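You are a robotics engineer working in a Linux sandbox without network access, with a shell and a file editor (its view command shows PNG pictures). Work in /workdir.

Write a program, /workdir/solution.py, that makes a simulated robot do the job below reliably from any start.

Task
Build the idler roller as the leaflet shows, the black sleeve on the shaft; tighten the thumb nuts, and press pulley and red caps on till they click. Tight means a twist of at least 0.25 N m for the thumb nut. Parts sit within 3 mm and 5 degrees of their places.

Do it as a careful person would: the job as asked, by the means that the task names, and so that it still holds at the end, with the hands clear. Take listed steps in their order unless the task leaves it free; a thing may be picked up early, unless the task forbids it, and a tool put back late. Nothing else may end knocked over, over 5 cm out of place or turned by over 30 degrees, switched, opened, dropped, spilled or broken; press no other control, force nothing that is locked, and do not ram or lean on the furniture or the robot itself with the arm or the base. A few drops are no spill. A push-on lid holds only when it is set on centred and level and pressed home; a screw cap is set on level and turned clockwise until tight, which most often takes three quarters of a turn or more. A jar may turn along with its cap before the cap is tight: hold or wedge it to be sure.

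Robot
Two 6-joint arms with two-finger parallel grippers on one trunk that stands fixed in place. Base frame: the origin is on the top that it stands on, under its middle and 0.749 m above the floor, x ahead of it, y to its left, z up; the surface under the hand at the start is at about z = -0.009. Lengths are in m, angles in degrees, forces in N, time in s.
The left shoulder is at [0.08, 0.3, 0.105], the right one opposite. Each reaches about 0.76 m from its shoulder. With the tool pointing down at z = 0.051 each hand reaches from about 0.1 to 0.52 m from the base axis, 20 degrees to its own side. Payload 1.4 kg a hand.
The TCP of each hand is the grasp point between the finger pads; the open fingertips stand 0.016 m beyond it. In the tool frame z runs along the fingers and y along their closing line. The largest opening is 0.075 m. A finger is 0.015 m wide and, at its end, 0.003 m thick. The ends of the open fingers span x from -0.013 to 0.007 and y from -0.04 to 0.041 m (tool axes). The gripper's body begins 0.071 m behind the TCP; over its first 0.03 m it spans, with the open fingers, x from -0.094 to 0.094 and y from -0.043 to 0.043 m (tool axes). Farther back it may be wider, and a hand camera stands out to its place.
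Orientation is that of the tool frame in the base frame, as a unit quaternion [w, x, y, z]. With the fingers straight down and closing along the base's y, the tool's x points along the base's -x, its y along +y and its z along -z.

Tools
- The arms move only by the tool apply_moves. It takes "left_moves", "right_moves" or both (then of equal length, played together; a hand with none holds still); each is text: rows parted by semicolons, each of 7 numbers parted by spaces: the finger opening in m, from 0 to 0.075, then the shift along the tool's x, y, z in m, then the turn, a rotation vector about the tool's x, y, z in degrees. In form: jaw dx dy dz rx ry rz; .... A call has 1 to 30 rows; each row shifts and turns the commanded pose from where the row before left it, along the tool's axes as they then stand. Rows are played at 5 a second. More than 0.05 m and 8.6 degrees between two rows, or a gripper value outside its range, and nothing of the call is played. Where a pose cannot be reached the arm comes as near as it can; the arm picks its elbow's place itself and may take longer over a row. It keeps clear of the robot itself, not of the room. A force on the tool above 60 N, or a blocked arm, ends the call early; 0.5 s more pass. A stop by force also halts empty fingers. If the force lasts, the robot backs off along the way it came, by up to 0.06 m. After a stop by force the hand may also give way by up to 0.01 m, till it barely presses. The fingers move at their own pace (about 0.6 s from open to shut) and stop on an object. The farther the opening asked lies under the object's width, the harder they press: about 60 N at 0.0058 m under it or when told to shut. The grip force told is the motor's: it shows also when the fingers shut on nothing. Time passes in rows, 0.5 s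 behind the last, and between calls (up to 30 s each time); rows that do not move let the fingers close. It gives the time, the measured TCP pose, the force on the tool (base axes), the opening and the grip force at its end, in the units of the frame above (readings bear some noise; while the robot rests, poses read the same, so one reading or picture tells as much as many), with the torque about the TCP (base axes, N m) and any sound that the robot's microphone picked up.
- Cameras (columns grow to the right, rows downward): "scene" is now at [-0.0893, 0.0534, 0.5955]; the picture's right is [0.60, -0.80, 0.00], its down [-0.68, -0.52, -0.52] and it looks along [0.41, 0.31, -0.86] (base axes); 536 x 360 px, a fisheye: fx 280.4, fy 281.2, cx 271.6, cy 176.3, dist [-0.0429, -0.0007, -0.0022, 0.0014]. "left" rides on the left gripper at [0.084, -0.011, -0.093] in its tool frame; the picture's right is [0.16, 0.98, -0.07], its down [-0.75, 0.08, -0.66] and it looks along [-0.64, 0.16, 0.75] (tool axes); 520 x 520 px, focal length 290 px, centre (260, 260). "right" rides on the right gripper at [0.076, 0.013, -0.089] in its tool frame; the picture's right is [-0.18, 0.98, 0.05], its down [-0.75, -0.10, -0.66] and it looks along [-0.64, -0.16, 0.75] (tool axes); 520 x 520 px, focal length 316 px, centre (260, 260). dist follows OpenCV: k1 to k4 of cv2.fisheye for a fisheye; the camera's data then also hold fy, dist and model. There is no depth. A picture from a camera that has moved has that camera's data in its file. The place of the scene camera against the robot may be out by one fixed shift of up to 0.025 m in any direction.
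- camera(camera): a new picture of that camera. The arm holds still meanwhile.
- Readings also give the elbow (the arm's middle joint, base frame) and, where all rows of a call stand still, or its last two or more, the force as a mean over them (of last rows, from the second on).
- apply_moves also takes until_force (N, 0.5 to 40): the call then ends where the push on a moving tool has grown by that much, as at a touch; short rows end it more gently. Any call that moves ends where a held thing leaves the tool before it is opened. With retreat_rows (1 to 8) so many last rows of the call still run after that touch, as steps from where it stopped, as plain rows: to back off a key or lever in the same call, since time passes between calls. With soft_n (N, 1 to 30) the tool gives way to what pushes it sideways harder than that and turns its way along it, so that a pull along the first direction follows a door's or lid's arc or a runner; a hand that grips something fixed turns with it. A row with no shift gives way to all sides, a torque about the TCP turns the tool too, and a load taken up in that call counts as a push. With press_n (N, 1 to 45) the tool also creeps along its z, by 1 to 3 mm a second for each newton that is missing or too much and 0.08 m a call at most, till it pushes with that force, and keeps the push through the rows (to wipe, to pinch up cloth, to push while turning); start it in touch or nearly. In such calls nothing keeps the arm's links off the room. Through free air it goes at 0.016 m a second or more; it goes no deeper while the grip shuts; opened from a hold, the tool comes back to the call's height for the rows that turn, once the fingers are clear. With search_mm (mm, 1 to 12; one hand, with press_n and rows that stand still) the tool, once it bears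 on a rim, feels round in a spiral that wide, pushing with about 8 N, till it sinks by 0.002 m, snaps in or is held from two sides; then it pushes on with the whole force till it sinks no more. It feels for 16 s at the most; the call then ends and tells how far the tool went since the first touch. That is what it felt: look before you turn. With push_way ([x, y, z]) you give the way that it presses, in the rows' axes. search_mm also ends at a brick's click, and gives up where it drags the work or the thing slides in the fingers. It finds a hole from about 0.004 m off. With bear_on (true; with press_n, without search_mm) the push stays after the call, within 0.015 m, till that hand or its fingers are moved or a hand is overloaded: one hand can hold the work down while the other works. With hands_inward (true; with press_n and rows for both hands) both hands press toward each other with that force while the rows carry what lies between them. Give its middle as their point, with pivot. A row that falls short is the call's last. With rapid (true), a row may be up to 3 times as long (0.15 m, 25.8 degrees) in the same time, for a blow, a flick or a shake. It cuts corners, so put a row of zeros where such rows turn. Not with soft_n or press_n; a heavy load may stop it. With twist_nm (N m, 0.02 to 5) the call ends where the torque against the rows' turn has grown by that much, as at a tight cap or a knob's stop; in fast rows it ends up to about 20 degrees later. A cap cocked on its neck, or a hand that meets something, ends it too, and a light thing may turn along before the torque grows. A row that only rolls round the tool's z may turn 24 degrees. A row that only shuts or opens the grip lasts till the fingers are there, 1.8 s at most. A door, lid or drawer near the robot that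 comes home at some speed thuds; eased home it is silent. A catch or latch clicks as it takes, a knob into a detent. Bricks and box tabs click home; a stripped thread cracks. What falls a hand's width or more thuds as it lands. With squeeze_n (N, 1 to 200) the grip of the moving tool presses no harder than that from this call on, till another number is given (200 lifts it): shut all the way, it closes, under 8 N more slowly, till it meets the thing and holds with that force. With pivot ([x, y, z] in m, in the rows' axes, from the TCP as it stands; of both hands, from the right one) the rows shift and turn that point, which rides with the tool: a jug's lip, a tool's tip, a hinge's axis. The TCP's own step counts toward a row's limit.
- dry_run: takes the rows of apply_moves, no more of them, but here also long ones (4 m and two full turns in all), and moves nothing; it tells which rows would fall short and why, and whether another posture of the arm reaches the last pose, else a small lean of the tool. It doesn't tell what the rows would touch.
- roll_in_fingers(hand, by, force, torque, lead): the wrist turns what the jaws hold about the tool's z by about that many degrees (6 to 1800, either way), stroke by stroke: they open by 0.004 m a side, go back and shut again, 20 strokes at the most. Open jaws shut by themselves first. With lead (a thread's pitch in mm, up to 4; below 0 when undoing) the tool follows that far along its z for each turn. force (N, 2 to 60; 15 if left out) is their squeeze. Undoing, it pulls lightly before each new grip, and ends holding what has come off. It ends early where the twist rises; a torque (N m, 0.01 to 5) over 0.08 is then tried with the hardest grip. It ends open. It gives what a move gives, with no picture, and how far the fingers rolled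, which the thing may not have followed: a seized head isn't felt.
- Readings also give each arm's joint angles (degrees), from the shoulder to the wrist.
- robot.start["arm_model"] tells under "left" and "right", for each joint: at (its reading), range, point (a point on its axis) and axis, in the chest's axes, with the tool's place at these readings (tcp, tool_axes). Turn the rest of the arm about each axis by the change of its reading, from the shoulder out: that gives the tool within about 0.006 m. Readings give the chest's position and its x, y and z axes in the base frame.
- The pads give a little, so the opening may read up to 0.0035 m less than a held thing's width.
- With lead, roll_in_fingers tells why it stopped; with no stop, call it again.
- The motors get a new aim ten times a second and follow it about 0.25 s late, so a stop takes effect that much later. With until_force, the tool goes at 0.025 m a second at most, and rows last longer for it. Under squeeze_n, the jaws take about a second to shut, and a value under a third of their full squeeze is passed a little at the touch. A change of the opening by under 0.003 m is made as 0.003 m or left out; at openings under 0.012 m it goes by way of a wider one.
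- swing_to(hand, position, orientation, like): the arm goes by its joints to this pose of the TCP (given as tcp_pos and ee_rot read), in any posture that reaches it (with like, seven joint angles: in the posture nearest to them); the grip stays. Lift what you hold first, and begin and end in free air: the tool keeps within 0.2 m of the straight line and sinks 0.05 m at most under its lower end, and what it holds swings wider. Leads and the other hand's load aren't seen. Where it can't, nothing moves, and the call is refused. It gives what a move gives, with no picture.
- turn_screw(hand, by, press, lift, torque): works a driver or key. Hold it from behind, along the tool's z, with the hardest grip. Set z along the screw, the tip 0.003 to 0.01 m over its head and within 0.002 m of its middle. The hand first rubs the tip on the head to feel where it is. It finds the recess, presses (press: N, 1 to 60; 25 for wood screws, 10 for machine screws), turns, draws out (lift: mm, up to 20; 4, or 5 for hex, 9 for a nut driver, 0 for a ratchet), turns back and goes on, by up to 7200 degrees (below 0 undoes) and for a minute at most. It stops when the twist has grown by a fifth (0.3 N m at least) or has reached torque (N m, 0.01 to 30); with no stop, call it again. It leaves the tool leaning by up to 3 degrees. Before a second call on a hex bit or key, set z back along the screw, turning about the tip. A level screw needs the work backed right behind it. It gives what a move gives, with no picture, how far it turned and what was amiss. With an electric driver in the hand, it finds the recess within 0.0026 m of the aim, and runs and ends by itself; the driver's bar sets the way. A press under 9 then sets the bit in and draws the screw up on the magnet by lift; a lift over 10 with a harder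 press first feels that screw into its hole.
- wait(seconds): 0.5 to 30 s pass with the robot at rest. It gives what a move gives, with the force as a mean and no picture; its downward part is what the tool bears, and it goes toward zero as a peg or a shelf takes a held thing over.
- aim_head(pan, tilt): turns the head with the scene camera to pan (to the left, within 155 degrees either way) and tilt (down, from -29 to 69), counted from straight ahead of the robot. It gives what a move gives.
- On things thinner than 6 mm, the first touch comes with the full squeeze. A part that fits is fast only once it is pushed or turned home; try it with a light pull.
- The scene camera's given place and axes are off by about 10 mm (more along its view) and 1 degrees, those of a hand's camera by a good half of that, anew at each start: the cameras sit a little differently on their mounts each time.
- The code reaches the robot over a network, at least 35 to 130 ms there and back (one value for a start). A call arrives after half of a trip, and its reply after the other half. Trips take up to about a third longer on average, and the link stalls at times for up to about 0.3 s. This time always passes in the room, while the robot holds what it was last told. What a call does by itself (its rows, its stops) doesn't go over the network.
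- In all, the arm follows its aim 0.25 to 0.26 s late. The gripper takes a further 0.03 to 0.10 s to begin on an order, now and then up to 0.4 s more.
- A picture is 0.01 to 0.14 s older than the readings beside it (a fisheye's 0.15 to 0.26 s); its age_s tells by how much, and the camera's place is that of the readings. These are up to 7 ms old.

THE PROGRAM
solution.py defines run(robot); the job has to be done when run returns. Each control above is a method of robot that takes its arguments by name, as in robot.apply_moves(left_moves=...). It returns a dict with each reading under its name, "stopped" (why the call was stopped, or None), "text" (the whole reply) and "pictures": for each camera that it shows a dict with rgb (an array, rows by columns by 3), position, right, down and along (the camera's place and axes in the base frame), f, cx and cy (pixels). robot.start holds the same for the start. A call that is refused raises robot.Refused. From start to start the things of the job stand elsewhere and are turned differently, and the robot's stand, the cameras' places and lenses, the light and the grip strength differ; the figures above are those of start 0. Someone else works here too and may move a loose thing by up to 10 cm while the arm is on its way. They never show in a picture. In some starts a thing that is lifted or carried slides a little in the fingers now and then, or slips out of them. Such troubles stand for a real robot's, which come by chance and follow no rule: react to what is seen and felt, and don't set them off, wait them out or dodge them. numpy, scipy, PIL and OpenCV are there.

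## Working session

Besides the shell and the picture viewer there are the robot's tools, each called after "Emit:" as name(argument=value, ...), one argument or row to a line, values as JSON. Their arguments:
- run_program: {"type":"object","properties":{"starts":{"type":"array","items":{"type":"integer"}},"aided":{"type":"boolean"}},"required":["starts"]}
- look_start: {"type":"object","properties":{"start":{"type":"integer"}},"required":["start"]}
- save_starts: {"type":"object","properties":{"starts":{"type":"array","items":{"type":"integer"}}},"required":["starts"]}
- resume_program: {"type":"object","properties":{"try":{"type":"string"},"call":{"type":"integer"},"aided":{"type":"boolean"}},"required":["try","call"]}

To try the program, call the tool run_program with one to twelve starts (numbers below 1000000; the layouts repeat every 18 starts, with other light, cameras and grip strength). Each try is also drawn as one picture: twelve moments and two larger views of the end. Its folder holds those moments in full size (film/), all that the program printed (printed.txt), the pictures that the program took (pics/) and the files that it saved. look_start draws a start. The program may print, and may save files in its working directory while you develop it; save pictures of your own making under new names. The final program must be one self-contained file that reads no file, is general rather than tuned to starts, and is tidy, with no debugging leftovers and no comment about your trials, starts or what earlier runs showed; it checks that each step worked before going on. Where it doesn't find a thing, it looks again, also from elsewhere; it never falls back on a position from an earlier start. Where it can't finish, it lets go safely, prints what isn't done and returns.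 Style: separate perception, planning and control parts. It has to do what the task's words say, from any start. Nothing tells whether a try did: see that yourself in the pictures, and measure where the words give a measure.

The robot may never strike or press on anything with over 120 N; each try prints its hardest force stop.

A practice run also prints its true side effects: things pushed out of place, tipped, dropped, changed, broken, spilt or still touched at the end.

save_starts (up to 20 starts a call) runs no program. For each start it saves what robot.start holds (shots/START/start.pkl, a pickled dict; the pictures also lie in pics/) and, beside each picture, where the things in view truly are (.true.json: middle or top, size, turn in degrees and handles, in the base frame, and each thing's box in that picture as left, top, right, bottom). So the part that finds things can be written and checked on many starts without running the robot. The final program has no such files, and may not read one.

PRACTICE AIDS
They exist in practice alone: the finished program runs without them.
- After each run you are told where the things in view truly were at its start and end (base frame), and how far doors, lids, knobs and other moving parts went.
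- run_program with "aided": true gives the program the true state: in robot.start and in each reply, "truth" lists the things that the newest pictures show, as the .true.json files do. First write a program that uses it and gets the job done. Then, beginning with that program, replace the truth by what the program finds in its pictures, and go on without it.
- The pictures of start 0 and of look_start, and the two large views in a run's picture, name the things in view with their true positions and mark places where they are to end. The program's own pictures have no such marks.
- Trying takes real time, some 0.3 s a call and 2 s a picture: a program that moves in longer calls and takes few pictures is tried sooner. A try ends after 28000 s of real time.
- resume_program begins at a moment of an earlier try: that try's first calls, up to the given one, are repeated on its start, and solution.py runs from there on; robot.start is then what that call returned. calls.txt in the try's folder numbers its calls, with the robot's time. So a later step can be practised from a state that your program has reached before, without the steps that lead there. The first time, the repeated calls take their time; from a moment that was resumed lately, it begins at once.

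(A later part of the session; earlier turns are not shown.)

```bash
cd /workdir && cat src/g_*.py src/h_*.py
```

```text
# ======================================================================================
# Control
# ======================================================================================

READING_SIGNS = {"left": (-1, 1, 1, 1, 1, 1), "right": (1, 1, 1, 1, -1, -1)}
FRICTION = np.array([0.38, 0.25, 0.95, 0.75, 0.8, 0.8])
BACKLASH = np.array([0.2, 0.04, 0.01, 0.05, 0.14, 0.15])
SHOULDER = np.eye(6)[1]
BUCKLING_FORCE = 70.0                                       # at which the wrist would give way sideways
SCATTER = np.array([0.13, 0.19, 0.22, 0.19, 0.13, 0.19])   # of where a joint comes to rest


class Arm:
    """One arm, steered joint by joint: each aim leads its joint by what friction holds it back."""

    def __init__(self, link, side, belief):
        self.link, self.side, self.belief = link, side, belief
        self.held = {}                  # thing -> its fit in the tool frame
        self.slack = np.zeros(6)        # where each joint stands in its backlash, from -1 to 1
        self.friction = FRICTION
        self.bias = np.zeros(6)         # what a joint trails more going forward, and less going back
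        self.motors = self.motor_angles(link.robot.start)
        self.read(link.robot.start)
        self.aim, self.opening = self.motors, self.width

    @property
    def joints(self):
        return self.motors - BACKLASH * self.slack

    @property
    def tool(self):
        return self.belief.tool(self.side, self.joints)

    def trail(self, joints, way):
        return self.friction + way * self.bias + weight_torques(self.side, joints) * [0, 0.11, 0, 0, 0, 0]

    def motor_angles(self, reply):
        """The joint readings, made finer with the tool's reading."""
        angles = np.array(reply[f"{self.side}_joint angles"])[[0, 1, 3, 4, 5, 6]]
        angles = (angles - [0, 0, 90, 90, 90, 0]) * READING_SIGNS[self.side]
        told = pose(np.array(reply[f"{self.side}_tcp_pos"]) * 1000,
                    Rotation.from_quat(np.roll(reply[f"{self.side}_ee_rot"], -1)).as_matrix())
        slopes = jacobian(self.side, angles, told[:3, 3])
        weighted = slopes.T @ np.linalg.inv(spread(0.1, 0.06))
        return angles + np.linalg.solve(weighted @ slopes + np.eye(6) / 0.03**2,
                                        weighted @ difference(told, forward(self.side, angles)))

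    def read(self, reply, path=()):
        """Takes in the readings after a move along about this path."""
        motors = self.motor_angles(reply)
        steps = np.diff([self.joints, *(path if len(path) > 1 else [self.joints])], axis=0)
        shares = (abs(steps) + 1e-6) / (abs(steps) + 1e-6).sum(0)
        steps = steps + (motors - self.motors - steps.sum(0)) * shares
        for step in steps:
            self.slack = np.clip(self.slack + step / BACKLASH, -1, 1)
        self.belief.arm_moved(self.side, abs(steps).sum(0))
        self.motors = motors
        self.width = reply[f"{self.side}_gripper_width"] * 1000
        self.moment = np.array(reply[f"{self.side}_moment"])

    def renew_aim(self):
        """In free air: tells the robot the aim outright, as stops and long rows of steps leave it a little off."""
        self.aim = np.clip(self.aim, JOINT_LOW + 2, JOINT_HIGH - 2)
        tool = forward(self.side, self.aim)
        self.link.call("swing_to", {self: ()}, hand=self.side, position=(tool[:3, 3] / 1000).tolist(),
                       orientation=np.roll(Rotation.from_matrix(tool[:3, :3]).as_quat(), 1).tolist())

    def rows_to(self, aim):
        aim = np.clip(aim, JOINT_LOW, JOINT_HIGH)
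        step = inv(forward(self.side, self.aim)) @ forward(self.side, aim)
        if norm(step[:3, 3]) > 48 or norm(rotvec(step)) > 8.4 or abs(aim - self.aim).max() > 15:
            return self.rows_to((self.aim + aim) / 2) + self.rows_to(aim)
        self.aim = aim
        return [" ".join(f"{value:.6f}" for value in (self.opening / 1000, *step[:3, 3] / 1000, *rotvec(step)))]

    def aims_along(self, path):
        at, lead, aims = self.joints, self.aim - self.joints, []
        for joints in path:
            moving, way = abs(joints - at) > 0.08, np.sign(joints - at)
            lead = np.where(moving, way * (self.trail(joints, way) + BACKLASH), lead)
            at = np.where(moving, joints, at)
            aims.append(at + lead)
        return aims

    def play(self, aims, path=(), rest=2, **options):
        self.link.play({self: aims}, rest, {self: path}, **options)

    def follow(self, path, rest=2):
        self.play(self.aims_along(path), path, rest)

    def glide(self, tool, step=10.0):
        """Moves the hand on a straight line."""
        self.follow([self.belief.joints(self.side, each) for each in line(self.tool, tool, step)])

    def sink(self, depth):
        """Lowers the hand by the shoulder alone, so that the other joints add no scatter."""
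        step = SHOULDER * depth / -jacobian(self.side, self.joints, self.tool[:3, 3])[2, 1]
        self.follow(joint_path([self.joints, self.joints + step], 0.1 if depth > 0 else 0.4))

    def raised(self, frame, height):
        """The pose from which a carried pose sinks by this height to the frame."""
        shoulder = link_frames(self.side, self.joints + self.belief.values[self.side, "offsets"])[1]
        axis, pivot = shoulder[:3, 1], shoulder[:3, 3]
        return turned(frame, axis * np.degrees(height / np.cross(axis, frame[:3, 3] - pivot)[2]), pivot)

    def levers(self, carried=np.eye(4)):
        return self.belief.levers(self.side, self.joints, (self.tool @ carried)[:3, 3])

    def lead_for(self, force):
        """How far the aims have to lead the joints for the hand to give this force."""
        return force @ self.levers() / STIFFNESS

    def set_jaws(self, opening, **options):
        rows = 2 + int(abs(opening - self.width) / 25)
        self.opening = float(np.clip(opening, 0, WIDE_OPEN))
        self.play([self.aim], rest=rows, **options)

    def misfit(self, goal, tolerances, carried):
        """The error of a pose that the hand carries, and the joints' effect on it, in tolerances."""
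        frame = self.tool @ carried
        weights = np.kron(np.eye(2), goal[:3, :3].T) / np.array(tolerances)[:, None]
        true_joints = self.joints + self.belief.joint_errors(self.side, self.joints)
        return weights @ difference(goal, frame), weights @ jacobian(self.side, true_joints, frame[:3, 3])

    def settle(self, goal, tolerances, carried=np.eye(4), tries=8):
        """Nudges as few joints as will do, till the carried pose is at the goal (tolerances in its axes)."""
        for _ in range(tries):
            error, slopes = self.misfit(goal, tolerances, carried)
            if norm(error) < 1:
                return True
            self.nudge(best_nudge(error, slopes), free=True)
        return norm(self.misfit(goal, tolerances, carried)[0]) < 1

    def nudge(self, step, free=False):
        way, before = np.sign(step), self.motors
        trail, ahead = self.trail(self.joints, way), way * (self.aim - self.motors)
        lead = np.maximum(trail, (trail + 2 * ahead) / 3)
        self.play([np.where(way == 0, self.aim, self.joints + step + way * (lead + BACKLASH))])
        went = way * (self.motors - before) > 0.05
        trailing = np.clip(way * (self.aim - self.motors) - trail, -0.4, 0.4)
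        if free:
            self.friction = np.clip(self.friction + 0.06 * went * trailing, 0.75 * FRICTION, 1.35 * FRICTION)
            self.bias = np.clip(self.bias + 0.2 * went * trailing * way, -0.6, 0.6)


def best_nudge(error, slopes):
    """The joint steps that leave the least error to be expected, as each moved joint adds its scatter."""
    options = []
    for chosen in list(itertools.product((0, 1), repeat=6))[1:]:
        used = slopes * chosen
        step = np.linalg.solve(used.T @ used + 0.02 * np.eye(6), used.T @ error)
        left = error - used @ step
        options.append((left @ left + 0.02 * step @ step + 0.4 * np.sum((used * SCATTER)**2), step))
    useful = [option for option in options if norm(error - slopes @ option[1]) < max(0.8, 0.5 * norm(error))]
    return min(useful or options, key=lambda option: option[0])[1]


class Push:
    """A hand that stands in touch at a pose which it carries, and pushes as the aims lead its joints."""

    def __init__(self, arm, carried, way):
        self.arm, self.tool, self.carried, self.way = arm, arm.tool, carried, way
        self.levers = arm.levers(carried)
        self.steering = np.zeros(3)     # force that keeps the hand from drifting

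    @property
    def gone(self):
        return ((self.arm.tool - self.tool) @ self.carried)[:3, 3]

    @property
    def drift(self):
        return self.gone - self.way * (self.gone @ self.way)

    def aim(self, force, aside=0, shift=0):
        """The aim for a force along the way and another aside, with the hand shifted from where it began."""
        force = self.way * force + aside + self.steering
        joints = self.arm.belief.joints(self.arm.side, shifted(self.tool, shift))
        friction = SHOULDER * self.arm.trail(joints, 0) * np.clip(-force[2] / 2.5, -1, 1)
        return joints + force @ self.levers / STIFFNESS + friction

    def steer(self, shift, force):
        """Adds the force that shifts the hand by this much; the harder it pushes, the more easily it gives."""
        compliance = np.radians(self.levers / STIFFNESS) @ self.levers.T * 1000
        self.steering = self.steering + np.linalg.solve(compliance, shift) * (1 - force / BUCKLING_FORCE)


class Link:
    """The way to the robot: it plays the arms' aims, keeps their readings fresh and counts the clicks heard."""

    def __init__(self, robot, belief):
        self.robot, self.clicks = robot, 0
        self.arms = {side: Arm(self, side, belief) for side in SIDES}

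    def call(self, name, paths, **arguments):
        """Makes a call that moves some arms along about these paths."""
        try:
            reply = getattr(self.robot, name)(**arguments)
            problem = reply["stopped"] or ("out of reach" in reply["text"] and "a pose was out of reach")
        except self.robot.Refused as refusal:
            reply, problem = self.robot.wait(seconds=0.5), str(refusal)
        self.clicks += bool(re.search("heard:.*(snap|click)", reply["text"]))
        for arm in self.arms.values():
            arm.read(reply, () if problem else paths.get(arm, ()))
        if problem:
            for arm in paths:
                arm.aim = arm.motors
            raise Trouble(problem)

    def play(self, aims, rest=2, paths={}, **options):
        """Plays the aims of one arm or both, then rests for some rows."""
        rows = {arm: [row for aim in aims[arm] for row in arm.rows_to(aim)] for arm in aims}
        count = max(map(len, rows.values())) + rest
        for arm in rows:
            rows[arm] += arm.rows_to(arm.aim) * (count - len(rows[arm]))
        for first in range(0, count, 30):
            moves = {f"{arm.side}_moves": ";".join(rows[arm][first:first + 30]) for arm in rows}
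            self.call("apply_moves", {arm: paths.get(arm, ())[first:first + 30] for arm in rows}, **moves, **options)

    def ramp(self, aims, rows=4):
        self.play({arm: np.linspace(arm.aim, aim, rows + 1)[1:] for arm, aim in aims.items()})

    def relax(self, *arms):
        """Takes the push off hands that stand in touch."""
        self.play({arm: [arm.motors] for arm in arms}, rest=0)

    def wriggle(self, pushes, force, offsets, done):
        """Keeps pushing while the first hand feels its way from offset to offset, till something is done."""
        feeler, drag = pushes[0], 1.2
        if not done():
            self.ramp({push.arm: push.aim(force) for push in pushes})
        for offset in offsets:
            if done():
                return True
            way = unit(offset - feeler.drift)
            self.ramp({feeler.arm: feeler.aim(force, way * drag, offset)}, rows=3)
            drag = np.clip(drag + 0.2 * (offset - feeler.drift) @ way, 0.5, 4)
        return done()

    def press(self, travel, push, *backing):
        """Pushes ever harder till a click is heard or the hand slips, then eases off. A backing hand stands its ground."""
        clicks, pushes = self.clicks, (push, *backing)
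        for force in range(3, HARDEST_PUSH + 1, 3):
            self.ramp({each.arm: each.aim(force, shift=each.way * 3) for each in pushes}, rows=2)
            if self.clicks > clicks or push.gone @ push.way > travel or max(norm(each.drift) for each in pushes) > 8:
                break
            push.steer(-push.drift, force)
            for each in backing:
                each.steer(each.way * (2 + force / 15) - each.gone, force)
        self.ramp({each.arm: each.aim(0, -each.steering) for each in pushes}, rows=10)


# ======================================================================================
# The job: getting to know the bench
# ======================================================================================

BLUE_TRAY, GREY_TRAY = (SHELL, SHAFT, SLEEVE, PULLEY), (CAP, NUT, RED_CAP)
CRADLES = {SHAFT: 4.0, SLEEVE: 7.2}     # how far above its tray's floor a part lies


class Bench:
    """The two arms with their cameras, and what they have found."""

    def __init__(self, robot):
        self.robot, self.belief = robot, Belief()
        self.link, self.eyes = Link(robot, self.belief), Eyes(robot, self.belief)
        self.arms, self.bed = self.link.arms, self.belief.bed
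        self.planner = Planner(self.belief, self.arms)
        self.leaflet, self.trays = None, []
        self.last_poses = {}    # kind -> where a part of it was known to be before it got lost

    def nearest_arms(self, point):
        return sorted(self.arms.values(), key=lambda arm: norm(arm_base(arm.side) - point))

    def park(self, arm):
        goal = self.planner.parkings[arm.side]
        if abs(goal - arm.joints).max() > 5:
            arm.renew_aim()
            arm.follow(self.planner.route(arm, goal), rest=0)

    def travel(self, arm, tool, opening=None, alone=True):
        if alone:
            self.park(self.arms[OPPOSITE[arm.side]])
        arm.renew_aim()
        arm.bias = np.zeros(6)
        arm.opening = arm.opening if opening is None else opening
        arm.follow(self.planner.route(arm, self.belief.joints(arm.side, tool)))
        if np.any(abs(arm.aim - arm.joints) > arm.trail(arm.joints, 0) + 1):
            arm.renew_aim()

    def picture_of(self, point, distance, yaw, pitch=15, arms=None):
        """A picture of a point, and the arm that took it: the best placed one, if any can."""
        for arm in arms or self.nearest_arms(point):
            tool = self.planner.view(arm.side, self.eyes.mounts[arm.side], point, distance, yaw, pitch)
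            if tool is not None:
                with contextlib.suppress(NoWay):
                    self.travel(arm, tool, WIDE_OPEN)
                    return self.eyes.picture(arm), arm
        return None, None

    def prepare(self):
        self.belief.things, self.trays = [], []
        for arm in self.arms.values():
            self.calibrate_camera(arm)
            arm.follow(joint_path([arm.joints, np.r_[arm.joints[0], PARKED[1:]]]), rest=0)
        self.find_bed()
        for arm in self.nearest_arms(self.bed.middle):
            self.calibrate_arm(arm)
        for kinds, way in ((GREY_TRAY, 1), (BLUE_TRAY, -1)):
            self.last_poses.update(dict.fromkeys(kinds, self.bed.pose @ pose(X * 300 * way) @ ALONG_X))
            self.survey(kinds, tidy=True)
            self.measure_tray(kinds)
            self.survey(kinds, tidy=True)

    def calibrate_camera(self, arm):
        arm.renew_aim()
        shots = []
        for opening in (WIDE_OPEN, 15, 45):
            arm.set_jaws(opening)
            shots.append((self.eyes.finger_picture(arm), round(arm.width, 1)))
        self.eyes.mounts[arm.side], self.eyes.whites[arm.side], support = fit_mount(arm.side, shots)
        return support

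    def find_bed(self):
        """Finds the bed, and the leaflet that stands behind it, with the head camera."""
        def beds_in(picture):
            return detect(picture, BED, self.belief.table, BED.rests, lambda point: norm(point[:2]) < 620,
                          height_doubt=0.3, least_support=0.3)

        for pan in (0, 35, -35, 15, -15):
            self.robot.aim_head(pan=pan, tilt=55)
            beds = beds_in(head_picture(self.eyes.shot("scene")))
            if beds:
                break
        else:
            raise Trouble("the bed is not to be seen")
        frame = beds[0].pose
        frame = pose((*frame[:2, 3], self.belief.table), rot(Z * (bearing(frame[:, 0]) % 180 - 180)))
        self.belief.put(self.bed, frame, spread((25, 25, 40), 3))
        self.belief.lay(self.bed, frame, 0.05, spread(0, 0.02))
        self.robot.aim_head(pan=float(bearing(apply(frame, Y * 250))), tilt=45)
        _, leaflet = find_leaflet(head_picture(self.eyes.shot("scene")), frame)
        self.leaflet = inv(frame) @ leaflet
        self.furnish()

    def furnish(self):
        """Tells the planner of the leaflet, the wall behind it and the trays, which were measured from the bed."""
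        half, depth, height = LEAFLET_SIZE
        card = Shape([Prism([(-depth - 5, 0), (depth, 0), (0, height + 10)], -half - 5, half + 5, ALONG_X, spacing=50)])
        wall = Shape([Box(-1500, 1500, depth, depth + 200, -100, 1000)])
        origin = shifted(self.bed.pose, Z * -self.belief.table)
        self.planner.furnish([(shape, origin @ place) for shape, place in [(card, self.leaflet), (wall, self.leaflet), *self.trays]])

    def spot_bed(self, picture, arm):
        """Whether the bed is found in a picture, though it may be well off where it was believed to be."""
        fits = detect(picture, BED, self.belief.table, BED.rests, lambda point: norm(point - self.bed.middle) < 160, height_doubt=20)
        return any(self.eyes.follow(picture, arm, self.bed, BED.nearest(fit.pose, self.bed.pose)) for fit in fits[:1])

    def calibrate_arm(self, arm):
        """Looks at the bed from several sides, which shows how the arm's readings are off."""
        seen = False
        for distance, yaw, pitch in ((300, 0, 30), (250, 50, 15), (200, 0, 5), (250, -50, 15), (230, 0, 40)):
            picture, _ = self.picture_of(self.bed.middle, distance, yaw, pitch, [arm])
            if picture and seen:
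                self.eyes.follow(picture, arm, self.bed)
            elif picture:
                seen = self.spot_bed(picture, arm)
        if not seen:
            raise Trouble(f"the {arm.side} camera does not find the bed")
        self.furnish()

    def check_bed(self):
        """Makes sure of where the bed stands."""
        for yaw in (0, 40, -40, 80, -80):
            picture, arm = self.picture_of(self.bed.middle, 290, yaw)
            if picture and self.eyes.follow(picture, arm, self.bed):
                return
            self.belief.shake(self.bed, 30, 8)
            if picture and self.spot_bed(picture, arm):
                return
        raise Trouble("the bed is not to be seen")

    def survey(self, kinds, tidy=False):
        """Looks over the bench, outward from where they were last, till all parts of these kinds are found.

        Tidy parts lie in their trays the usual way up; others may lie anyhow.
        """
        around = self.last_poses[kinds[0]][:3, 3] * [1, 1, 0]
        spots = np.array([(x, y, self.belief.table) for x in range(40, 760, 25) for y in range(-800, 801, 25)])
        spots = spots[norm(spots - around) < 380]
        for shape, frame in self.planner.fixed_solids()[:None if tidy else 2]:
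            spots = spots[shape.distance(apply(inv(frame), spots + Z * 5)) > 10]
        unseen = np.ones(len(spots))
        for attempt in range(14):
            found = [thing.middle for thing in self.belief.loose(kinds) if tidy]
            missing = [kind for kind in kinds if len(self.belief.all(kind)) < kind.count]
            if not missing:
                return
            chance = unseen * np.exp(-norm(spots - np.mean([around, *found], 0))**2 / (2 * 100**2))
            near = cdist(spots, spots) < 85
            index = np.argmax(near @ chance)
            unseen[near[index]] *= 0.6
            picture, arm = self.picture_of(spots[index], 230, (0, 30, -30)[attempt % 3])
            if picture:
                self.take_stock(picture, arm, missing, tidy)
                unseen[picture.frames(spots, 40) & picture.shows(spots) & (norm(spots - picture.eye) < 280)] *= 0.3

    def measure_tray(self, kinds):
        def parts():
            if not self.belief.loose(kinds):
                raise Trouble("no parts are to be seen")
            return np.array([thing.middle for thing in self.belief.loose(kinds)])

        pictures = []
        for yaw in (35, -35):
            picture, arm = self.picture_of(parts().mean(0), 300, yaw)
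            if picture:
                self.take_stock(picture, arm, kinds, tidy=True)
                pictures.append(picture)
        frame, size = find_tray(pictures, parts(), self.belief.table)
        self.trays.append((tray_shape(*size), inv(self.bed.pose) @ frame))
        self.furnish()

    def take_stock(self, picture, arm, kinds, tidy=False):
        """Corrects the known things in the picture, forgets those that are gone, and adds new ones of these kinds."""
        def near(point):
            return norm(point - picture.eye) < 380

        for thing in self.belief.loose((BED, *PARTS)):
            if picture.frames(thing.middle) and near(thing.middle) and not self.review(picture, arm, thing):
                if thing is not self.bed and picture.contour(*thing.solid, self.eyes.in_front_of(picture, thing))[1] > 0.9:
                    self.forget(thing)
        floors = {kind: self.belief.table + TRAY_FLOOR + tidy * CRADLES.get(kind, 0) for kind in kinds}
        finds = [(fit, kind) for kind in kinds for fit in detect(
            picture, kind, floors[kind], kind.rests[:kind.usual if tidy else None], near, self.planner.fixed_solids()[:1])]
        for fit, kind in sorted(finds, key=lambda find: -find[0].support):
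            if tidy and kind in CRADLES and picture.colour("blue")[surroundings(picture, kind.shape, fit.pose)].mean() < 0.6:
                continue
            rivals = [other for other in self.belief.things if overlap(kind, fit.pose, other.kind, other.pose, 8 * tidy)]
            if not rivals and len(self.belief.all(kind)) == kind.count:
                rivals = [min(self.belief.all(kind), key=lambda other: (other.place is not None, other.support))]
            if all(rival in self.belief.loose() and rival.support < fit.support - 0.12 for rival in rivals):
                self.forget(*rivals)
                # The pulley's faces look alike, but only the one that faced right in the tray can go outward.
                outward = self.bed.pose[:3, 0] if tidy else self.last_poses[kind][:3, 2]
                frame = kind.reversed(fit.pose) if kind is PULLEY and fit.pose[:3, 2] @ outward < 0 else fit.pose
                if len(self.belief.all(kind)) < kind.count:
                    self.note(picture, arm, Thing(kind, frame, support=fit.support), frame, floors[kind] if tidy else None)

    def review(self, picture, arm, thing):
        """Whether a loose thing is seen, though it may lie otherwise than was believed."""
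        fit = self.eyes.follow(picture, arm, thing)
        frame = None if thing is self.bed else self.eyes.better_pose(picture, thing, fit)
        if frame is not None:
            self.note(picture, arm, thing, frame)
        return bool(fit) or frame is not None

    def note(self, picture, arm, thing, frame, floor=None):
        self.belief.put(thing, frame)
        self.lay(thing, floor)
        self.eyes.follow(picture, arm, thing, frame)

    def lay(self, thing, floor=None):
        """Tells the belief that the thing lies in one of its rests, at this height or on whatever is under it."""
        kind, axis = thing.kind, thing.pose[:3, 2]
        height_doubt, tilt_doubt = 0.6, spread(0, 0.3)
        if floor is None:
            under = np.r_[thing.middle[:2], self.belief.table + TRAY_FLOOR / 2]
            in_tray = any(shape.distance(apply(inv(frame), [under])) < 0 for shape, frame in self.planner.fixed_solids())
            floor = self.belief.table + in_tray * (TRAY_FLOOR + CRADLES.get(kind, 0) / 2)
            height_doubt += in_tray * CRADLES.get(kind, 0) / 2
        if kind is not CAP and abs(axis[2]) < 0.7:
            resting = turned(thing.pose, swing(axis, unit(axis * [1, 1, 0])))
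            tilt_doubt = spread(0, (0.3, 0.3, 0.3 if kind is SHELL and thing.pose[2, 1] > 0.9 else 60), resting)
            if kind is SHELL and thing.pose[2, 1] > 0.9:
                resting = turned(resting, swing(resting[:3, 1], Z))
        else:
            up = thing.pose[:3, np.argmax(abs(thing.pose[2, :3]))]
            resting = turned(thing.pose, swing(up, Z * np.sign(up[2])))
        resting = shifted(resting, Z * (floor - apply(resting, kind.shape.points)[:, 2].min()))
        self.belief.lay(thing, resting, height_doubt, tilt_doubt)

    def forget(self, *things):
        for thing in things:
            self.last_poses[thing.kind] = thing.pose
            self.belief.things.remove(thing)
```

```bash
cd /workdir && cat src/i_*.py
```

```text
# ======================================================================================
# The job: taking things, putting them down and pushing them
# ======================================================================================

FINGERTIPS = np.array([1, 0, TIP])


def spiral(way, count=18):
    """Offsets that circle a way ever wider."""
    across = unit(np.cross(way, X if abs(way[2]) > 0.5 else Z))
    return [rot(way * 62 * k) @ across * (0.8 + 0.11 * k) for k in range(count)]


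class Hands(Bench):
    """Takes things and brings them to a place on the bed, watching with the hand camera all the way."""

    def __init__(self, robot):
        super().__init__(robot)
        self.origins = {}   # held thing -> the pose from which it was taken

    def look(self, arm, *things):
        """Takes a picture; returns which of the things, held or not, are missed in it."""
        picture = self.eyes.picture(arm)
        return [thing for thing in things
                if not (self.eyes.follow_held if thing in arm.held else self.eyes.follow)(picture, arm, thing)]

    def see(self, arm, *things):
        """Takes a picture that has to show these things; looks a little farther for those that it misses."""
        missed = self.look(arm, *things)
        for thing in missed:
            self.belief.shake(thing, 6, 4 if thing is self.bed else 12)
        for thing in missed and self.look(arm, *missed):
            if thing is not self.bed and thing not in arm.held:
                self.forget(thing)
            raise Trouble(f"the {thing.kind.name} is not where it was")

    def measure(self, arm, thing, shift, tilt, picture=None):
        """Whether a built-in thing is seen; if so its place, doubtful by this much in its own axes, is corrected."""
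        place, picture = thing.place, picture or self.eyes.picture(arm)
        self.belief.shake(self.bed, 1, 0.5)
        if not self.eyes.follow(picture, arm, self.bed):
            return False
        self.belief.tie(thing, place, spread(shift, tilt, thing.pose))
        slides = int(np.broadcast_to(shift, 3)[2] * 1.5)
        seen = self.eyes.follow(picture, arm, thing, *(thing.pose @ pose(Z * 1.5 * k) for k in range(-slides, slides + 1)))
        self.belief.mount(thing, inv(self.bed.pose) @ thing.pose if seen else place)
        return bool(seen)

    def confirm(self, arm, thing, place, most_shift=2.2, most_tilt=5.0):
        """Checks that a thing which was let go sits at its place; if not, it counts as loose again."""
        seen = None
        for yaw in (None, 30, -30):
            picture = None
            if yaw:
                picture, arm = self.picture_of(thing.middle, 190, yaw)
            self.belief.mount(thing, place)
            if arm and self.measure(arm, thing, 2, 6, picture):
                seen, (shift, tilt) = thing.place, gap(thing.place, place)
                if shift < most_shift and tilt < most_tilt:
                    return self.belief.mount(thing, place)
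        self.belief.tie(thing, place if seen is None else seen, spread(1.5, 5))
        if seen is None:
            self.forget(thing)
        raise Trouble(f"the {thing.kind.name} does not sit at its place")

    def grip(self, arm, thing, grasp, width):
        """Shuts the fingers; returns the thing's pose in the tool frame."""
        arm.set_jaws(0, squeeze_n=200)
        if not -4.5 < arm.width - width < 2:
            raise Trouble(f"the fingers missed the {thing.kind.name}")
        return pose((inv(arm.tool) @ thing.pose @ grasp)[:3, 3] * [1, 0, 1]) @ inv(grasp)

    def take(self, arm, thing, grasp, width):
        """Picks the thing up with the tool at this pose in the thing's frame."""
        def above(height):
            return shifted(thing.pose @ grasp, Z * height)

        heights = apply(thing.pose, thing.kind.shape.points)[:, 2] - apply(above(0), FINGERTIPS)[2]
        clear, last_bit = heights.max() + 5, 2.0 * (heights.min() > -1)
        self.travel(arm, above(LOOK_HEIGHT), min(WIDE_OPEN, width + 30))
        self.belief.shake(thing, 2, 3)
        planned = thing.pose
        self.review(self.eyes.picture(arm), arm, thing)
        if max(gap(thing.pose, planned)) > 15:
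            raise Trouble(f"the {thing.kind.name} lies otherwise than it seemed")
        self.see(arm, thing)
        arm.opening = width + GAP_TO_TAKE
        arm.glide(above(clear))
        self.see(arm, thing)
        arm.settle(above(clear), (3, 2, 4, 3, 3, 3))
        arm.glide(above(last_bit))
        self.see(arm, thing)
        for height in (last_bit, last_bit + 1.5):
            if arm.settle(above(height), (1.3, 1.5, 1.3, 2, 2, 2), tries=4):
                break
        if gap(arm.tool, above(height))[0] > 4:
            raise Trouble(f"the fingers do not get round the {thing.kind.name}")
        if height:
            arm.sink(arm.tool[2, 3] - above(-last_bit)[2, 3])
        arm.held[thing] = Fit(self.grip(arm, thing, grasp, width), spread((1, 0.4, 0.8), (1.5, 2, 1.5)))
        self.origins[thing] = thing.pose
        self.lift(arm, 25)
        self.see(arm, thing)

    def lift(self, arm, height):
        """Raises the hand straight up, or by the shoulder where that is out of reach."""
        goal = shifted(arm.tool, Z * height)
        if joint_margin(self.belief.rough_joints(arm.side, goal)) > 0:
            arm.glide(goal)
        else:
            arm.sink(-height)

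    def bring(self, arm, thing, errand):
        """Carries a held thing to an errand's first station; returns the turn of it that suits the hand best."""
        grasp = inv(arm.held[thing].pose)
        _, spin = self.planner.reach(arm.side, thing, errand, grasp, arm.width + GAP_TO_LEAVE, reserve=0.5)
        if spin is None:
            raise Trouble(f"the {thing.kind.name} sits badly in the fingers")
        self.travel(arm, errand.stations[0] @ spin @ grasp)
        return spin

    def fetch(self, kind, places, sides=tuple(SIDES), wish=Errand.wish):
        """Gets a part into a hand that can hold it at all these places on the bed, and to the first of them.

        Returns the arm, the thing and the places, turned as the hand has the thing.
        """
        for legs in range(MOST_STOPOVERS + 3):
            self.survey([kind])
            things = self.belief.loose([kind])
            if not things:
                raise Trouble(f"no {kind.name} is to be seen")
            errand = Errand([self.bed.pose @ place for place in places], sides, wish)
            in_the_way = [thing for thing in things if gap(thing.pose, errand.stations[-1])[0] < 30]
            leg = self.planner.first_leg(in_the_way or things, errand, STOPOVER_COST * 3**legs)
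            if not leg:
                self.forget(*things)
                raise Trouble(f"no hand can bring a {kind.name} to its place")
            arm = self.arms[leg.side]
            self.take(arm, leg.thing, leg.grasp, leg.width)
            if not leg.stopover:
                return arm, leg.thing, places @ self.bring(arm, leg.thing, errand)
            self.set_down(arm, leg.thing, leg.stopover.stations[-1] @ self.bring(arm, leg.thing, leg.stopover))
        raise Trouble(f"the {kind.name} does not come to lie as needed")

    def set_down(self, arm, thing, frame):
        """Lays a held thing down from a little above this pose."""
        self.look(arm, thing)
        arm.glide(shifted(frame, Z * 4) @ inv(arm.held[thing].pose))
        arm.settle(shifted(frame, Z * 3), (2, 2, 2, 3, 3, 3), arm.held[thing].pose, tries=3)
        arm.sink((arm.tool @ arm.held[thing].pose)[2, 3] - frame[2, 3] + 3)
        self.release(arm, GAP_TO_TAKE)
        self.lay(thing)
        self.lift(arm, LOOK_HEIGHT)
        self.see(arm, thing)

    def release(self, arm, gap_wanted=GAP_TO_LEAVE):
        self.link.relax(arm)
        for thing, grip in arm.held.items():
            self.belief.put(thing, arm.tool @ grip.pose)
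            self.belief.constrain({**self.belief.hand_slopes(arm.side, arm.joints, thing.pose), thing: np.eye(6)},
                                  np.zeros(6), spread(2, 4))
        arm.held = {}
        arm.set_jaws(arm.width + gap_wanted + 1)

    def place_of(self, arm, carried):
        """Where on the bed a pose that the hand carries is."""
        return inv(self.bed.pose) @ arm.tool @ carried

    def align(self, arm, thing, place, tolerances, at=np.eye(4)):
        """Brings the held thing to a place on the bed, as closely as the camera confirms.

        The tolerances hold at a pose in the held thing's frame.
        """
        for leeway in (1.2, 1.2, 1.2, 1.4, 1.6, 2, 3):
            self.see(arm, self.bed, thing)
            goal, carried = self.bed.pose @ place @ at, arm.held[thing].pose @ at
            if norm(arm.misfit(goal, tolerances, carried)[0]) < leeway:
                return
            arm.settle(goal, tolerances, carried, tries=6)
        raise Trouble(f"the {thing.kind.name} cannot be lined up")

    def hover(self, arm, thing, place, height, tolerances):
        """Lines the held thing up at the pose from which it sinks by this height to a place."""
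        self.belief.shake(self.bed, 1, 0.5)
        self.see(arm, self.bed, thing)
        above = inv(self.bed.pose) @ arm.raised(self.bed.pose @ place, height)
        arm.glide(self.bed.pose @ shifted(above, Z * 2) @ inv(arm.held[thing].pose))
        self.align(arm, thing, above, tolerances)

    def lower(self, arm, carried, place, enough, offsets):
        """Whether a carried pose gets down to within enough of a place; where it lands short, it feels for the way in."""
        def height():
            return self.place_of(arm, carried)[2, 3] - place[2, 3]

        arm.sink(height() + 2.5)
        push = Push(arm, carried, -Z)
        return self.link.wriggle([push], 3, offsets, lambda: height() < enough)

    def touch(self, arm, thing, point, way, force, opening, doubt, short=2, others=(), final=None):
        """Puts the fingertips a little short of a point of a built-in thing; returns their pose in the tool frame.

        The hand stands so that it can push the thing to a final place, with the other arm as it is or at others.
        """
        place, others = thing.place, [self.arms[OPPOSITE[arm.side]].joints, *others]
        self.belief.mount(thing, place if final is None else final)
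        face, run_up = pose(apply(thing.pose, point), self.bed.pose[:3, :3]), gap(place, thing.place)[0]
        tool = self.planner.pushing(arm.side, face[:3, 3], way, force, opening, others, run_up)
        tips, face = None if tool is None else inv(tool) @ shifted(face, -way * GAP_TO_PUSH), inv(thing.pose) @ face
        self.belief.mount(thing, place)
        if tips is None:
            raise Trouble(f"the {arm.side} hand cannot get at the {thing.kind.name}")
        self.travel(arm, shifted(thing.pose @ face, Z * 5 - way * 24) @ inv(tips), opening, alone=False)
        for distance in (short + 10, short + 2):
            self.measure(arm, thing, doubt, 0.05)
            arm.glide(shifted(thing.pose @ face, -way * distance) @ inv(tips))
        if not self.measure(arm, thing, np.minimum(doubt, 2), 0.05):
            raise Trouble(f"the {thing.kind.name} is not seen at its place")
        arm.settle(shifted(thing.pose @ face, -way * short), (1.3, 1.2, 1.2, 2, 2, 2), tips, tries=6)
        if gap(arm.tool @ tips, shifted(thing.pose @ face, -way * short))[0] > 5:
            raise Trouble(f"something is in the {arm.side} hand's way")
        return tips

    def free_hands(self):
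        """Gets both hands clear of the work; what one still holds goes back to where it was taken."""
        for arm in self.arms.values():
            for thing, grip in arm.held.items():
                thing.pose = arm.tool @ grip.pose
            arm.set_jaws(arm.opening)
            if arm.held and arm.width < 3:
                self.forget(arm.held.popitem()[0])
            if not arm.held and arm.width > arm.opening + 3:
                self.release(arm)
            if arm.tool[2, 3] < self.belief.table + 100:
                self.lift(arm, self.belief.table + 110 - arm.tool[2, 3])
        for arm in self.arms.values():
            for thing, grip in list(arm.held.items()):
                try:
                    self.travel(arm, shifted(self.origins[thing], Z * 25) @ inv(grip.pose))
                finally:
                    self.set_down(arm, thing, self.origins[thing])
```

```bash
cd /workdir && cat src/j_*.py
```

```text
# ======================================================================================
# The job: the steps of the leaflet
# ======================================================================================

ENDS = {"right": 1, "left": -1}
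HOLLOW_UP, HOLLOW_DOWN = np.array([-Y, -Z, X]).T, np.array([Y, Z, X]).T
SHAFT_BACK, SHAFT_FORWARD, MOUTH_X = -20.0, 5.5, 77.0   # along the bed
SHELLS_END = PEDESTAL_X + SHELL_HALF
SHAFT_LIFT = 10.0                                       # degrees, for the sleeve to pass over the shell
NUT_TRAVEL, PITCH, NUT_OPENING = 8.5, 0.95, 38.0
TIGHT = 0.35                                            # N m, with a margin for the wrist's friction
RED_CAP_Z = 54.3
ATTEMPTS = 8


class Job(Hands):
    """Builds the roller step by step. A step that fails is begun again from how things are then."""

    def __init__(self, robot):
        super().__init__(robot)
        self.clicks_before = {}     # thing to be pressed on -> clicks heard before it was set on

    def steps(self):
        yield "finding the bed and the parts", self.prepare
        for name, end in ENDS.items():
            yield f"the {name} lower shell", functools.partial(self.lay_lower_shell, end)
        yield "the shaft", self.lay_shaft
        yield "the sleeve", self.slide_on_sleeve
        yield "setting on the pulley", self.set_on_pulley
        yield "pressing the pulley home", self.press_pulley
        for name, end in ENDS.items():
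            yield f"the {name} upper shell", functools.partial(self.lay_upper_shell, end)
        for name, end in ENDS.items():
            yield f"the {name} bearing cap", functools.partial(self.set_on_cap, end)
        for (name, end), (row, across) in itertools.product(ENDS.items(), (("far", 1), ("near", -1))):
            yield f"the {row} {name} thumb nut", functools.partial(self.screw_on_nut, end, across)
        for name, end in ENDS.items():
            yield f"setting on the {name} red cap", functools.partial(self.set_on_red_cap, end)
            yield f"pressing the {name} red cap home", functools.partial(self.press_red_cap, end)

    def persist(self, name, step):
        """Whether a step gets done in a few attempts."""
        for attempt in range(ATTEMPTS):
            try:
                if attempt:
                    self.free_hands()
                if attempt and step != self.prepare:
                    self.check_bed()
                step()
                return True
            except Trouble as trouble:
                print(f"Trouble with {name}: {trouble}.")
        return False

    def stand_clear(self):
        self.free_hands()
        for arm in self.arms.values():
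            self.park(arm)

    def place(self, x, y, z, matrix=np.eye(3)):
        return pose(np.array([x, y, z]) * self.belief.scale, matrix)

    def on_axis(self, x, lift=0.0):
        """A place on the shaft's axis, with its right end lifted by some degrees."""
        place = self.place(x, 0, AXIS_Z - 0.3) @ ALONG_X
        return turned(place, Y * -lift, self.place(-SHELLS_END, 0, AXIS_Z)[:3, 3])

    def along(self, place):
        return place[0, 3] / self.belief.scale

    def sitting(self, kind, place):
        """The built-in thing of a kind at about this place, if there is one."""
        return next((thing for thing in self.belief.all(kind) if thing.place is not None and gap(thing.place, place)[0] < 25), None)

    def leave(self, arm, thing, place, **limits):
        self.release(arm)
        self.lift(arm, 35)
        self.confirm(arm, thing, place, **limits)

    def lay_lower_shell(self, end):
        seat = self.place(end * PEDESTAL_X, 0, AXIS_Z, HOLLOW_UP)
        arm, shell, (*_, seat) = self.fetch(SHELL, way_in(seat, Z * 30))
        self.hover(arm, shell, shifted(seat, Z * 7), 5, (1.3, 1.5, 0.6, 2, 2, 2))
        if not self.lower(arm, arm.held[shell].pose, seat, 2.5, self.to_and_fro()):
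            raise Trouble("the shell does not go into its seat")
        self.leave(arm, shell, seat, most_tilt=15)

    def to_and_fro(self):
        return [self.bed.pose[:3, 0] * offset for offset in (1, -1, 1.5, -1.5, 2, -2, 2.5, -2.5, 3, -3)]

    def lay_shaft(self):
        arm, shaft, (*_, seat) = self.fetch(SHAFT, way_in(self.on_axis(SHAFT_BACK), Z * 45))
        self.hover(arm, shaft, shifted(seat, Z * 4), 8, (1, 1, 1.5, 1, 1, 10))
        arm.glide(self.bed.pose @ shifted(seat, Z * 2) @ inv(arm.held[shaft].pose), 5)
        self.lower(arm, arm.held[shaft].pose, seat, 3, [])
        self.leave(arm, shaft, seat, most_shift=6, most_tilt=2)

    def camera_outward(self, tools):
        """Rates hand poses by whether the camera looks over the held part at the bed."""
        return np.where(tools[:, :3, 0] @ self.bed.pose[:3, 0] > 0, 0, np.inf)

    def behind_head(self, shaft, force, others=()):
        """Puts the left fingertips behind the shaft's head; returns their pose in the tool frame."""
        return self.touch(self.arms["left"], shaft, Z * -SHAFT_HALF * self.belief.scale, self.bed.pose[:3, 0], force,
                          opening=0, doubt=(0.1, 0.1, 7), short=8, others=others, final=self.on_axis(SHAFT_FORWARD))

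    def advance_shaft(self, shaft, tips):
        """Pushes the shaft forward with the left fingertips."""
        left = self.arms["left"]
        start, goal = self.along(self.place_of(left, tips)), SHAFT_FORWARD - SHAFT_HALF
        for x in np.linspace(start, goal, 2 + int(abs(goal - start) / 7))[1:]:
            left.settle(self.bed.pose @ self.place(x, 0, AXIS_Z), (1, 2, 2, 4, 4, 4), tips, tries=3)
        self.belief.mount(shaft, self.on_axis(SHAFT_FORWARD))

    def thread(self, kind, half, later, wish):
        """Holds a part's bore before the end of the shaft, and pushes the shaft into it from behind.

        Returns the part, its pose in the right tool, the later places and the left fingertips' pose in their tool.
        """
        left, right, shaft = self.arms["left"], self.arms["right"], self.belief.all(SHAFT)[0]
        outside = self.on_axis(SHAFT_FORWARD + SHAFT_HALF + half + 5)
        places = [shifted(self.on_axis(MOUTH_X + half), Z * 45), shifted(outside, Z * 35), outside, self.on_axis(MOUTH_X + half)]
        _, thing, (_, over, outside, ready, *later) = self.fetch(kind, places + later, ("right",), wish)
        mouth = pose(Z * -half * self.belief.scale * np.sign(ready[0, 2]))
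        self.belief.mount(shaft, self.on_axis(self.along(shaft.place)))
        for place in (over, shifted(outside, Z * 3)):
            self.see(right, self.bed, thing)
            right.glide(self.bed.pose @ place @ inv(right.held[thing].pose))
        room = X * (SHAFT_FORWARD - SHAFT_BACK)     # which the left hand gives before the right one comes near
        others = [self.belief.joints("right", self.bed.pose @ shifted(place, room) @ inv(right.held[thing].pose)) for place in later]
        tips = self.behind_head(shaft, LIGHT_PUSH, others)
        jutting = max(0, self.along(shaft.place) + SHAFT_HALF + 5 - MOUTH_X)
        right.glide(self.bed.pose @ shifted(ready, X * (jutting + 2)) @ inv(right.held[thing].pose), 5)
        self.align(right, thing, shifted(ready, X * jutting), (0.6, 0.6, 1.5, 2, 2, 8), mouth)
        self.advance_shaft(shaft, tips)
        carried, way = right.held[thing].pose, self.bed.pose[:3, 0]
        for short in np.arange(0, jutting - 2, 6)[::-1]:
            if not right.settle(self.bed.pose @ shifted(ready, X * short) @ mouth, (1, 1, 2.5, 3, 3, 10), carried @ mouth, tries=3):
                break

        def entered():
            return self.along(self.place_of(left, tips)) + 2 * SHAFT_HALF - self.along(self.place_of(right, carried @ mouth)) > 6

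        pushes = [Push(right, carried @ mouth, -way), Push(left, tips, way)]
        if not self.link.wriggle(pushes, 4, spiral(way), entered):
            self.link.relax(left, right)
            right.glide(shifted(right.tool, way * 15), 4)
            raise Trouble(f"the {kind.name} does not go onto the shaft")
        self.link.relax(left, right)
        right.held = {}
        self.belief.mount(thing, self.place_of(right, carried))
        return thing, carried, later, tips

    def slide_on_sleeve(self):
        """Threads the sleeve on, lifts the shaft's end by it and slides it over the right shell to the middle."""
        left, right = self.arms["left"], self.arms["right"]
        start = MOUTH_X + SLEEVE_HALF - 2
        later = [self.on_axis(start, SHAFT_LIFT), self.on_axis(PEDESTAL_X, SHAFT_LIFT), self.on_axis(0, SHAFT_LIFT), self.on_axis(0)]

        def wish(tools):
            return self.camera_outward(tools) + 40 * (tools[:, :3, 2] @ self.bed.pose[:3, 0] + 0.35)**2

        sleeve, carried, (*_, seat), tips = self.thread(SLEEVE, SLEEVE_HALF, later, wish)
        spin = inv(self.on_axis(0)) @ seat

        def go(x, lift):
            tool = self.bed.pose @ self.on_axis(x, lift) @ spin @ inv(carried)
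            right.nudge(self.belief.joints("right", tool) - right.joints, free=lift == SHAFT_LIFT)

        right.set_jaws(0, squeeze_n=8)
        go(start, 0)
        right.bias = right.bias + right.lead_for(Z * 1.5)
        for lift in np.linspace(0, SHAFT_LIFT, 5)[1:]:
            go(start, lift)
        for x in np.linspace(start, 22, 11)[1:]:
            go(x, SHAFT_LIFT)
        left.glide(shifted(left.tool, self.bed.pose[:3, 0] * (SHAFT_BACK + 3 - SHAFT_FORWARD)))
        for x, lift in ((14, SHAFT_LIFT), (6, SHAFT_LIFT), (-1, SHAFT_LIFT), (-1, 6), (-1, 3.5)):
            go(x, lift)
        right.bias = np.zeros(6)
        self.lower(right, carried, seat, 3, self.to_and_fro())
        self.belief.mount(self.belief.all(SHAFT)[0], self.on_axis(SHAFT_BACK))
        left.glide(shifted(left.tool, Z * 10 - self.bed.pose[:3, 0] * 15))
        self.leave(right, sleeve, seat, most_shift=3.5, most_tilt=3)

    def set_on_pulley(self):
        left, right, clicks = self.arms["left"], self.arms["right"], self.link.clicks
        pulley, carried, (seat,), tips = self.thread(PULLEY, PULLEY_HALF, [self.on_axis(MOUTH_X + PULLEY_HALF)], self.camera_outward)
        self.clicks_before[pulley], way = clicks, self.bed.pose[:3, 0]
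        pushes = [Push(right, carried, -way), Push(left, tips, way)]
        short = self.place_of(right, carried)[0, 3] - seat[0, 3]
        self.link.ramp({right: pushes[0].aim(6, shift=-way * short), left: pushes[1].aim(6)}, rows=8)
        self.link.relax(left, right)
        self.leave(right, pulley, seat, most_shift=6, most_tilt=8)

    def press_pulley(self):
        """Presses the pulley on with the right fingertips, against the left ones behind the shaft's head."""
        left, right, way = self.arms["left"], self.arms["right"], self.bed.pose[:3, 0]
        shaft, pulley = self.belief.all(SHAFT)[0], self.belief.all(PULLEY)[0]
        self.belief.mount(pulley, self.on_axis(self.along(pulley.place)))
        left_tips = self.behind_head(shaft, HARDEST_PUSH)
        self.advance_shaft(shaft, left_tips)
        right_tips = self.touch(right, pulley, (0, 2, PULLEY_HALF * self.belief.scale), -way, HARDEST_PUSH,
                                opening=20, doubt=(0.1, 0.1, 4))
        if self.link.clicks == self.clicks_before[pulley]:
            self.link.press(25, Push(right, right_tips, -way), Push(left, left_tips, way))
        right.glide(shifted(right.tool, way * 15 + Z * 10))
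        left.glide(shifted(left.tool, -way * 15 + Z * 10))
        for arm in (left, right):
            self.lift(arm, 40)
        if self.link.clicks == self.clicks_before[pulley]:
            raise Trouble("the pulley did not click")
        self.belief.mount(pulley, self.on_axis(SHAFT_HALF))

    def lay_upper_shell(self, end):
        def crosswise(tools):
            return np.where(abs(tools[:, :3, 1] @ self.bed.pose[:3, 0]) < 0.5, 0, np.inf)

        seat = self.place(end * PEDESTAL_X, 0, AXIS_Z, HOLLOW_DOWN)
        arm, shell, (*_, seat) = self.fetch(SHELL, way_in(seat, Z * 35), wish=crosswise)
        for offset in (0.8, 2.2, -0.4, -1.6):
            self.hover(arm, shell, shifted(seat, X * offset + Z * 5), 5, (1, 1.5, 0.5, 1.5, 2, 2))
            if self.lower(arm, arm.held[shell].pose, shifted(seat, Z), 1.5, []):
                break
            arm.sink(-7)
        else:
            raise Trouble("the shell does not go down on the shaft")
        arm.settle(self.bed.pose @ shifted(seat, Z * 1.5), (2, 2, 0.7, 3, 3, 4), arm.held[shell].pose, tries=3)
        self.leave(arm, shell, seat)

    def set_on_cap(self, end):
        seat = self.place(end * PEDESTAL_X, 0, AXIS_Z)
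        studs = (STUD_TOP - AXIS_Z) * self.belief.scale
        arm, cap, (*_, seat) = self.fetch(CAP, way_in(seat, Z * 45))
        self.hover(arm, cap, shifted(seat, Z * (studs - 1)), 5, (0.5, 0.5, 1.5, 2, 2, 0.8))
        carried = arm.held[cap].pose
        if not self.lower(arm, carried, shifted(seat, Z * (studs - 6)), 3, spiral(Z)):
            raise Trouble("the cap does not go onto the studs")
        arm.glide(self.bed.pose @ shifted(seat, Z * 5) @ inv(carried), 4)
        if not self.lower(arm, carried, seat, 2, self.to_and_fro()):
            raise Trouble("the cap does not go down on the shell")
        self.leave(arm, cap, seat)

    def screw_on_nut(self, end, across):
        """Sets a nut on its stud and turns it down, stroke by stroke, till it is tight."""
        def upright(tools):
            return np.where(tools[:, 2, 2] < -0.992, 0, np.inf)

        seat = self.place(end * PEDESTAL_X, across * STUD_Y, AXIS_Z + EAR)
        start = shifted(seat, Z * NUT_TRAVEL * self.belief.scale)
        grasp, width = NUT.grasps[TILTS.index(0)], NUT.widths[0]
        strokes = {arm: self.planner.stroke(arm.side, way_in(self.bed.pose @ seat, Z * 15), grasp)
                   for arm in self.nearest_arms(apply(self.bed.pose, seat[:3, 3]))}
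        arm = max(strokes, key=lambda arm: min(len(strokes[arm]), 26))
        turns, nut, carried = strokes[arm], self.sitting(NUT, seat), None
        if len(turns) < 4:
            raise Trouble("no hand can turn a nut there")
        if nut:
            self.travel(arm, self.bed.pose @ shifted(start, Z * 25) @ turns[len(turns) // 2] @ grasp, NUT_OPENING)
            self.measure(arm, nut, (0.2, 0.2, 3), 0.3)
            arm.glide(self.bed.pose @ start @ turns[len(turns) // 2] @ grasp)
        else:
            _, nut, (*_, start) = self.fetch(NUT, way_in(start, Z * 25), (arm.side,), upright)
            self.hover(arm, nut, shifted(start, Z * 4), 3.5, (0.5, 0.5, 1.2, 1.5, 1.5, 30))
            if not self.lower(arm, arm.held[nut].pose, start, 1.5, spiral(Z)):
                raise Trouble("the nut does not go onto its stud")
            carried = arm.held.pop(nut).pose
            self.belief.mount(nut, start)

        def spun(some_turns, rise, hold):
            frame = self.bed.pose @ shifted(seat, Z * (nut.place[2, 3] - seat[2, 3] + rise))
            return [self.belief.joints(arm.side, frame @ each @ hold) for each in some_turns]

        def reached():
            return int(np.argmin([gap(arm.tool, self.bed.pose @ seat @ each @ grasp)[1] for each in turns]))

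        stiff = 0
        for _ in range(int(np.ceil((NUT_TRAVEL + 4) / PITCH * 45 / (len(turns) - 1)))):
            if carried is not None:
                near_seat = nut.place[2, 3] - seat[2, 3] < 2
                stiff = stiff + 1 if self.twist(arm, spun(turns[reached():], -2, inv(carried)), 8 * near_seat) else 0
                self.link.relax(arm)
                arm.set_jaws(NUT_OPENING)
            if stiff >= 2:
                break
            if stiff:
                arm.renew_aim()
            arm.follow(spun(turns[reached()::-1], 2, grasp))
            self.belief.mount(nut, shifted(seat, Z * (nut.place[2, 3] - seat[2, 3])) @ turns[0])
            if not (self.measure(arm, nut, (0.2, 0.2, 1), 0.3) or self.measure(arm, nut, (0.4, 0.4, 3), 1)):
                raise Trouble("the nut is not seen on its stud")
            arm.settle(nut.pose @ grasp, (1.2, 1.5, 1.5, 2, 2, 10))
            carried = self.grip(arm, nut, grasp, width)
        arm.set_jaws(NUT_OPENING)
        self.lift(arm, 30)
        if nut.place[2, 3] - seat[2, 3] > 2:
            raise Trouble("the nut does not run down to the cap")
        if stiff < 2:
            raise Trouble("the nut does not get tight")
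        self.belief.mount(nut, seat)

    def twist(self, arm, path, weight):
        """Turns the hand along a path, bearing down so that the bed stays put; returns whether the nut got stiff."""
        lead = arm.lead_for(-Z * weight)
        aims = np.array(arm.aims_along(path)) + lead
        for part in np.array_split(np.arange(len(path)), 1 + len(path) // 16):
            try:
                arm.play(aims[part], np.array(path)[part], rest=0, twist_nm=TIGHT + 0.1)
            except Trouble as stop:
                if "torque grew" not in str(stop):
                    raise
                return True
            if arm.moment[2] > TIGHT:
                return True
        return False

    def set_on_red_cap(self, end):
        seat = self.place(end * PEDESTAL_X, 0, RED_CAP_Z)
        cap = self.sitting(CAP, seat)
        arm, red_cap, (*_, seat) = self.fetch(RED_CAP, way_in(seat, Z * 30))
        self.clicks_before[red_cap] = self.link.clicks
        self.measure(arm, cap, (0.5, 0.5, 0.1), (0.1, 0.1, 1))
        seat = shifted(seat, (cap.place[:3, 3] - seat[:3, 3]) * [1, 1, 0])
        self.hover(arm, red_cap, shifted(seat, Z * 5.5), 3.5, (0.5, 0.5, 1.2, 2, 2, 30))
        if not self.lower(arm, arm.held[red_cap].pose, seat, 2.5, spiral(Z)):
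            raise Trouble("the red cap does not go onto its nipple")
        self.link.press(7, Push(arm, arm.held[red_cap].pose, -Z))
        self.leave(arm, red_cap, shifted(seat, Z), most_shift=3, most_tilt=12)

    def press_red_cap(self, end):
        red_cap = self.sitting(RED_CAP, self.place(end * PEDESTAL_X, 0, RED_CAP_Z))
        if self.link.clicks == self.clicks_before[red_cap]:
            arm = self.nearest_arms(red_cap.middle)[0]
            self.park(self.arms[OPPOSITE[arm.side]])
            tips = self.touch(arm, red_cap, Z * RED_HEIGHT * self.belief.scale, -Z, HARDEST_PUSH, opening=6, doubt=0.5)
            self.link.press(9, Push(arm, tips, -Z))
            self.lift(arm, 30)
        if self.link.clicks == self.clicks_before[red_cap]:
            raise Trouble("the red cap did not click")


def run(robot):
    job = Job(robot)
    to_do = list(job.steps())
    while to_do and job.persist(*to_do[0]):
        to_do.pop(0)
    job.persist("standing clear", job.stand_clear)
    print("Not done: " + ", ".join(name for name, _ in to_do) + "." if to_do else "The idler roller is built.")
```

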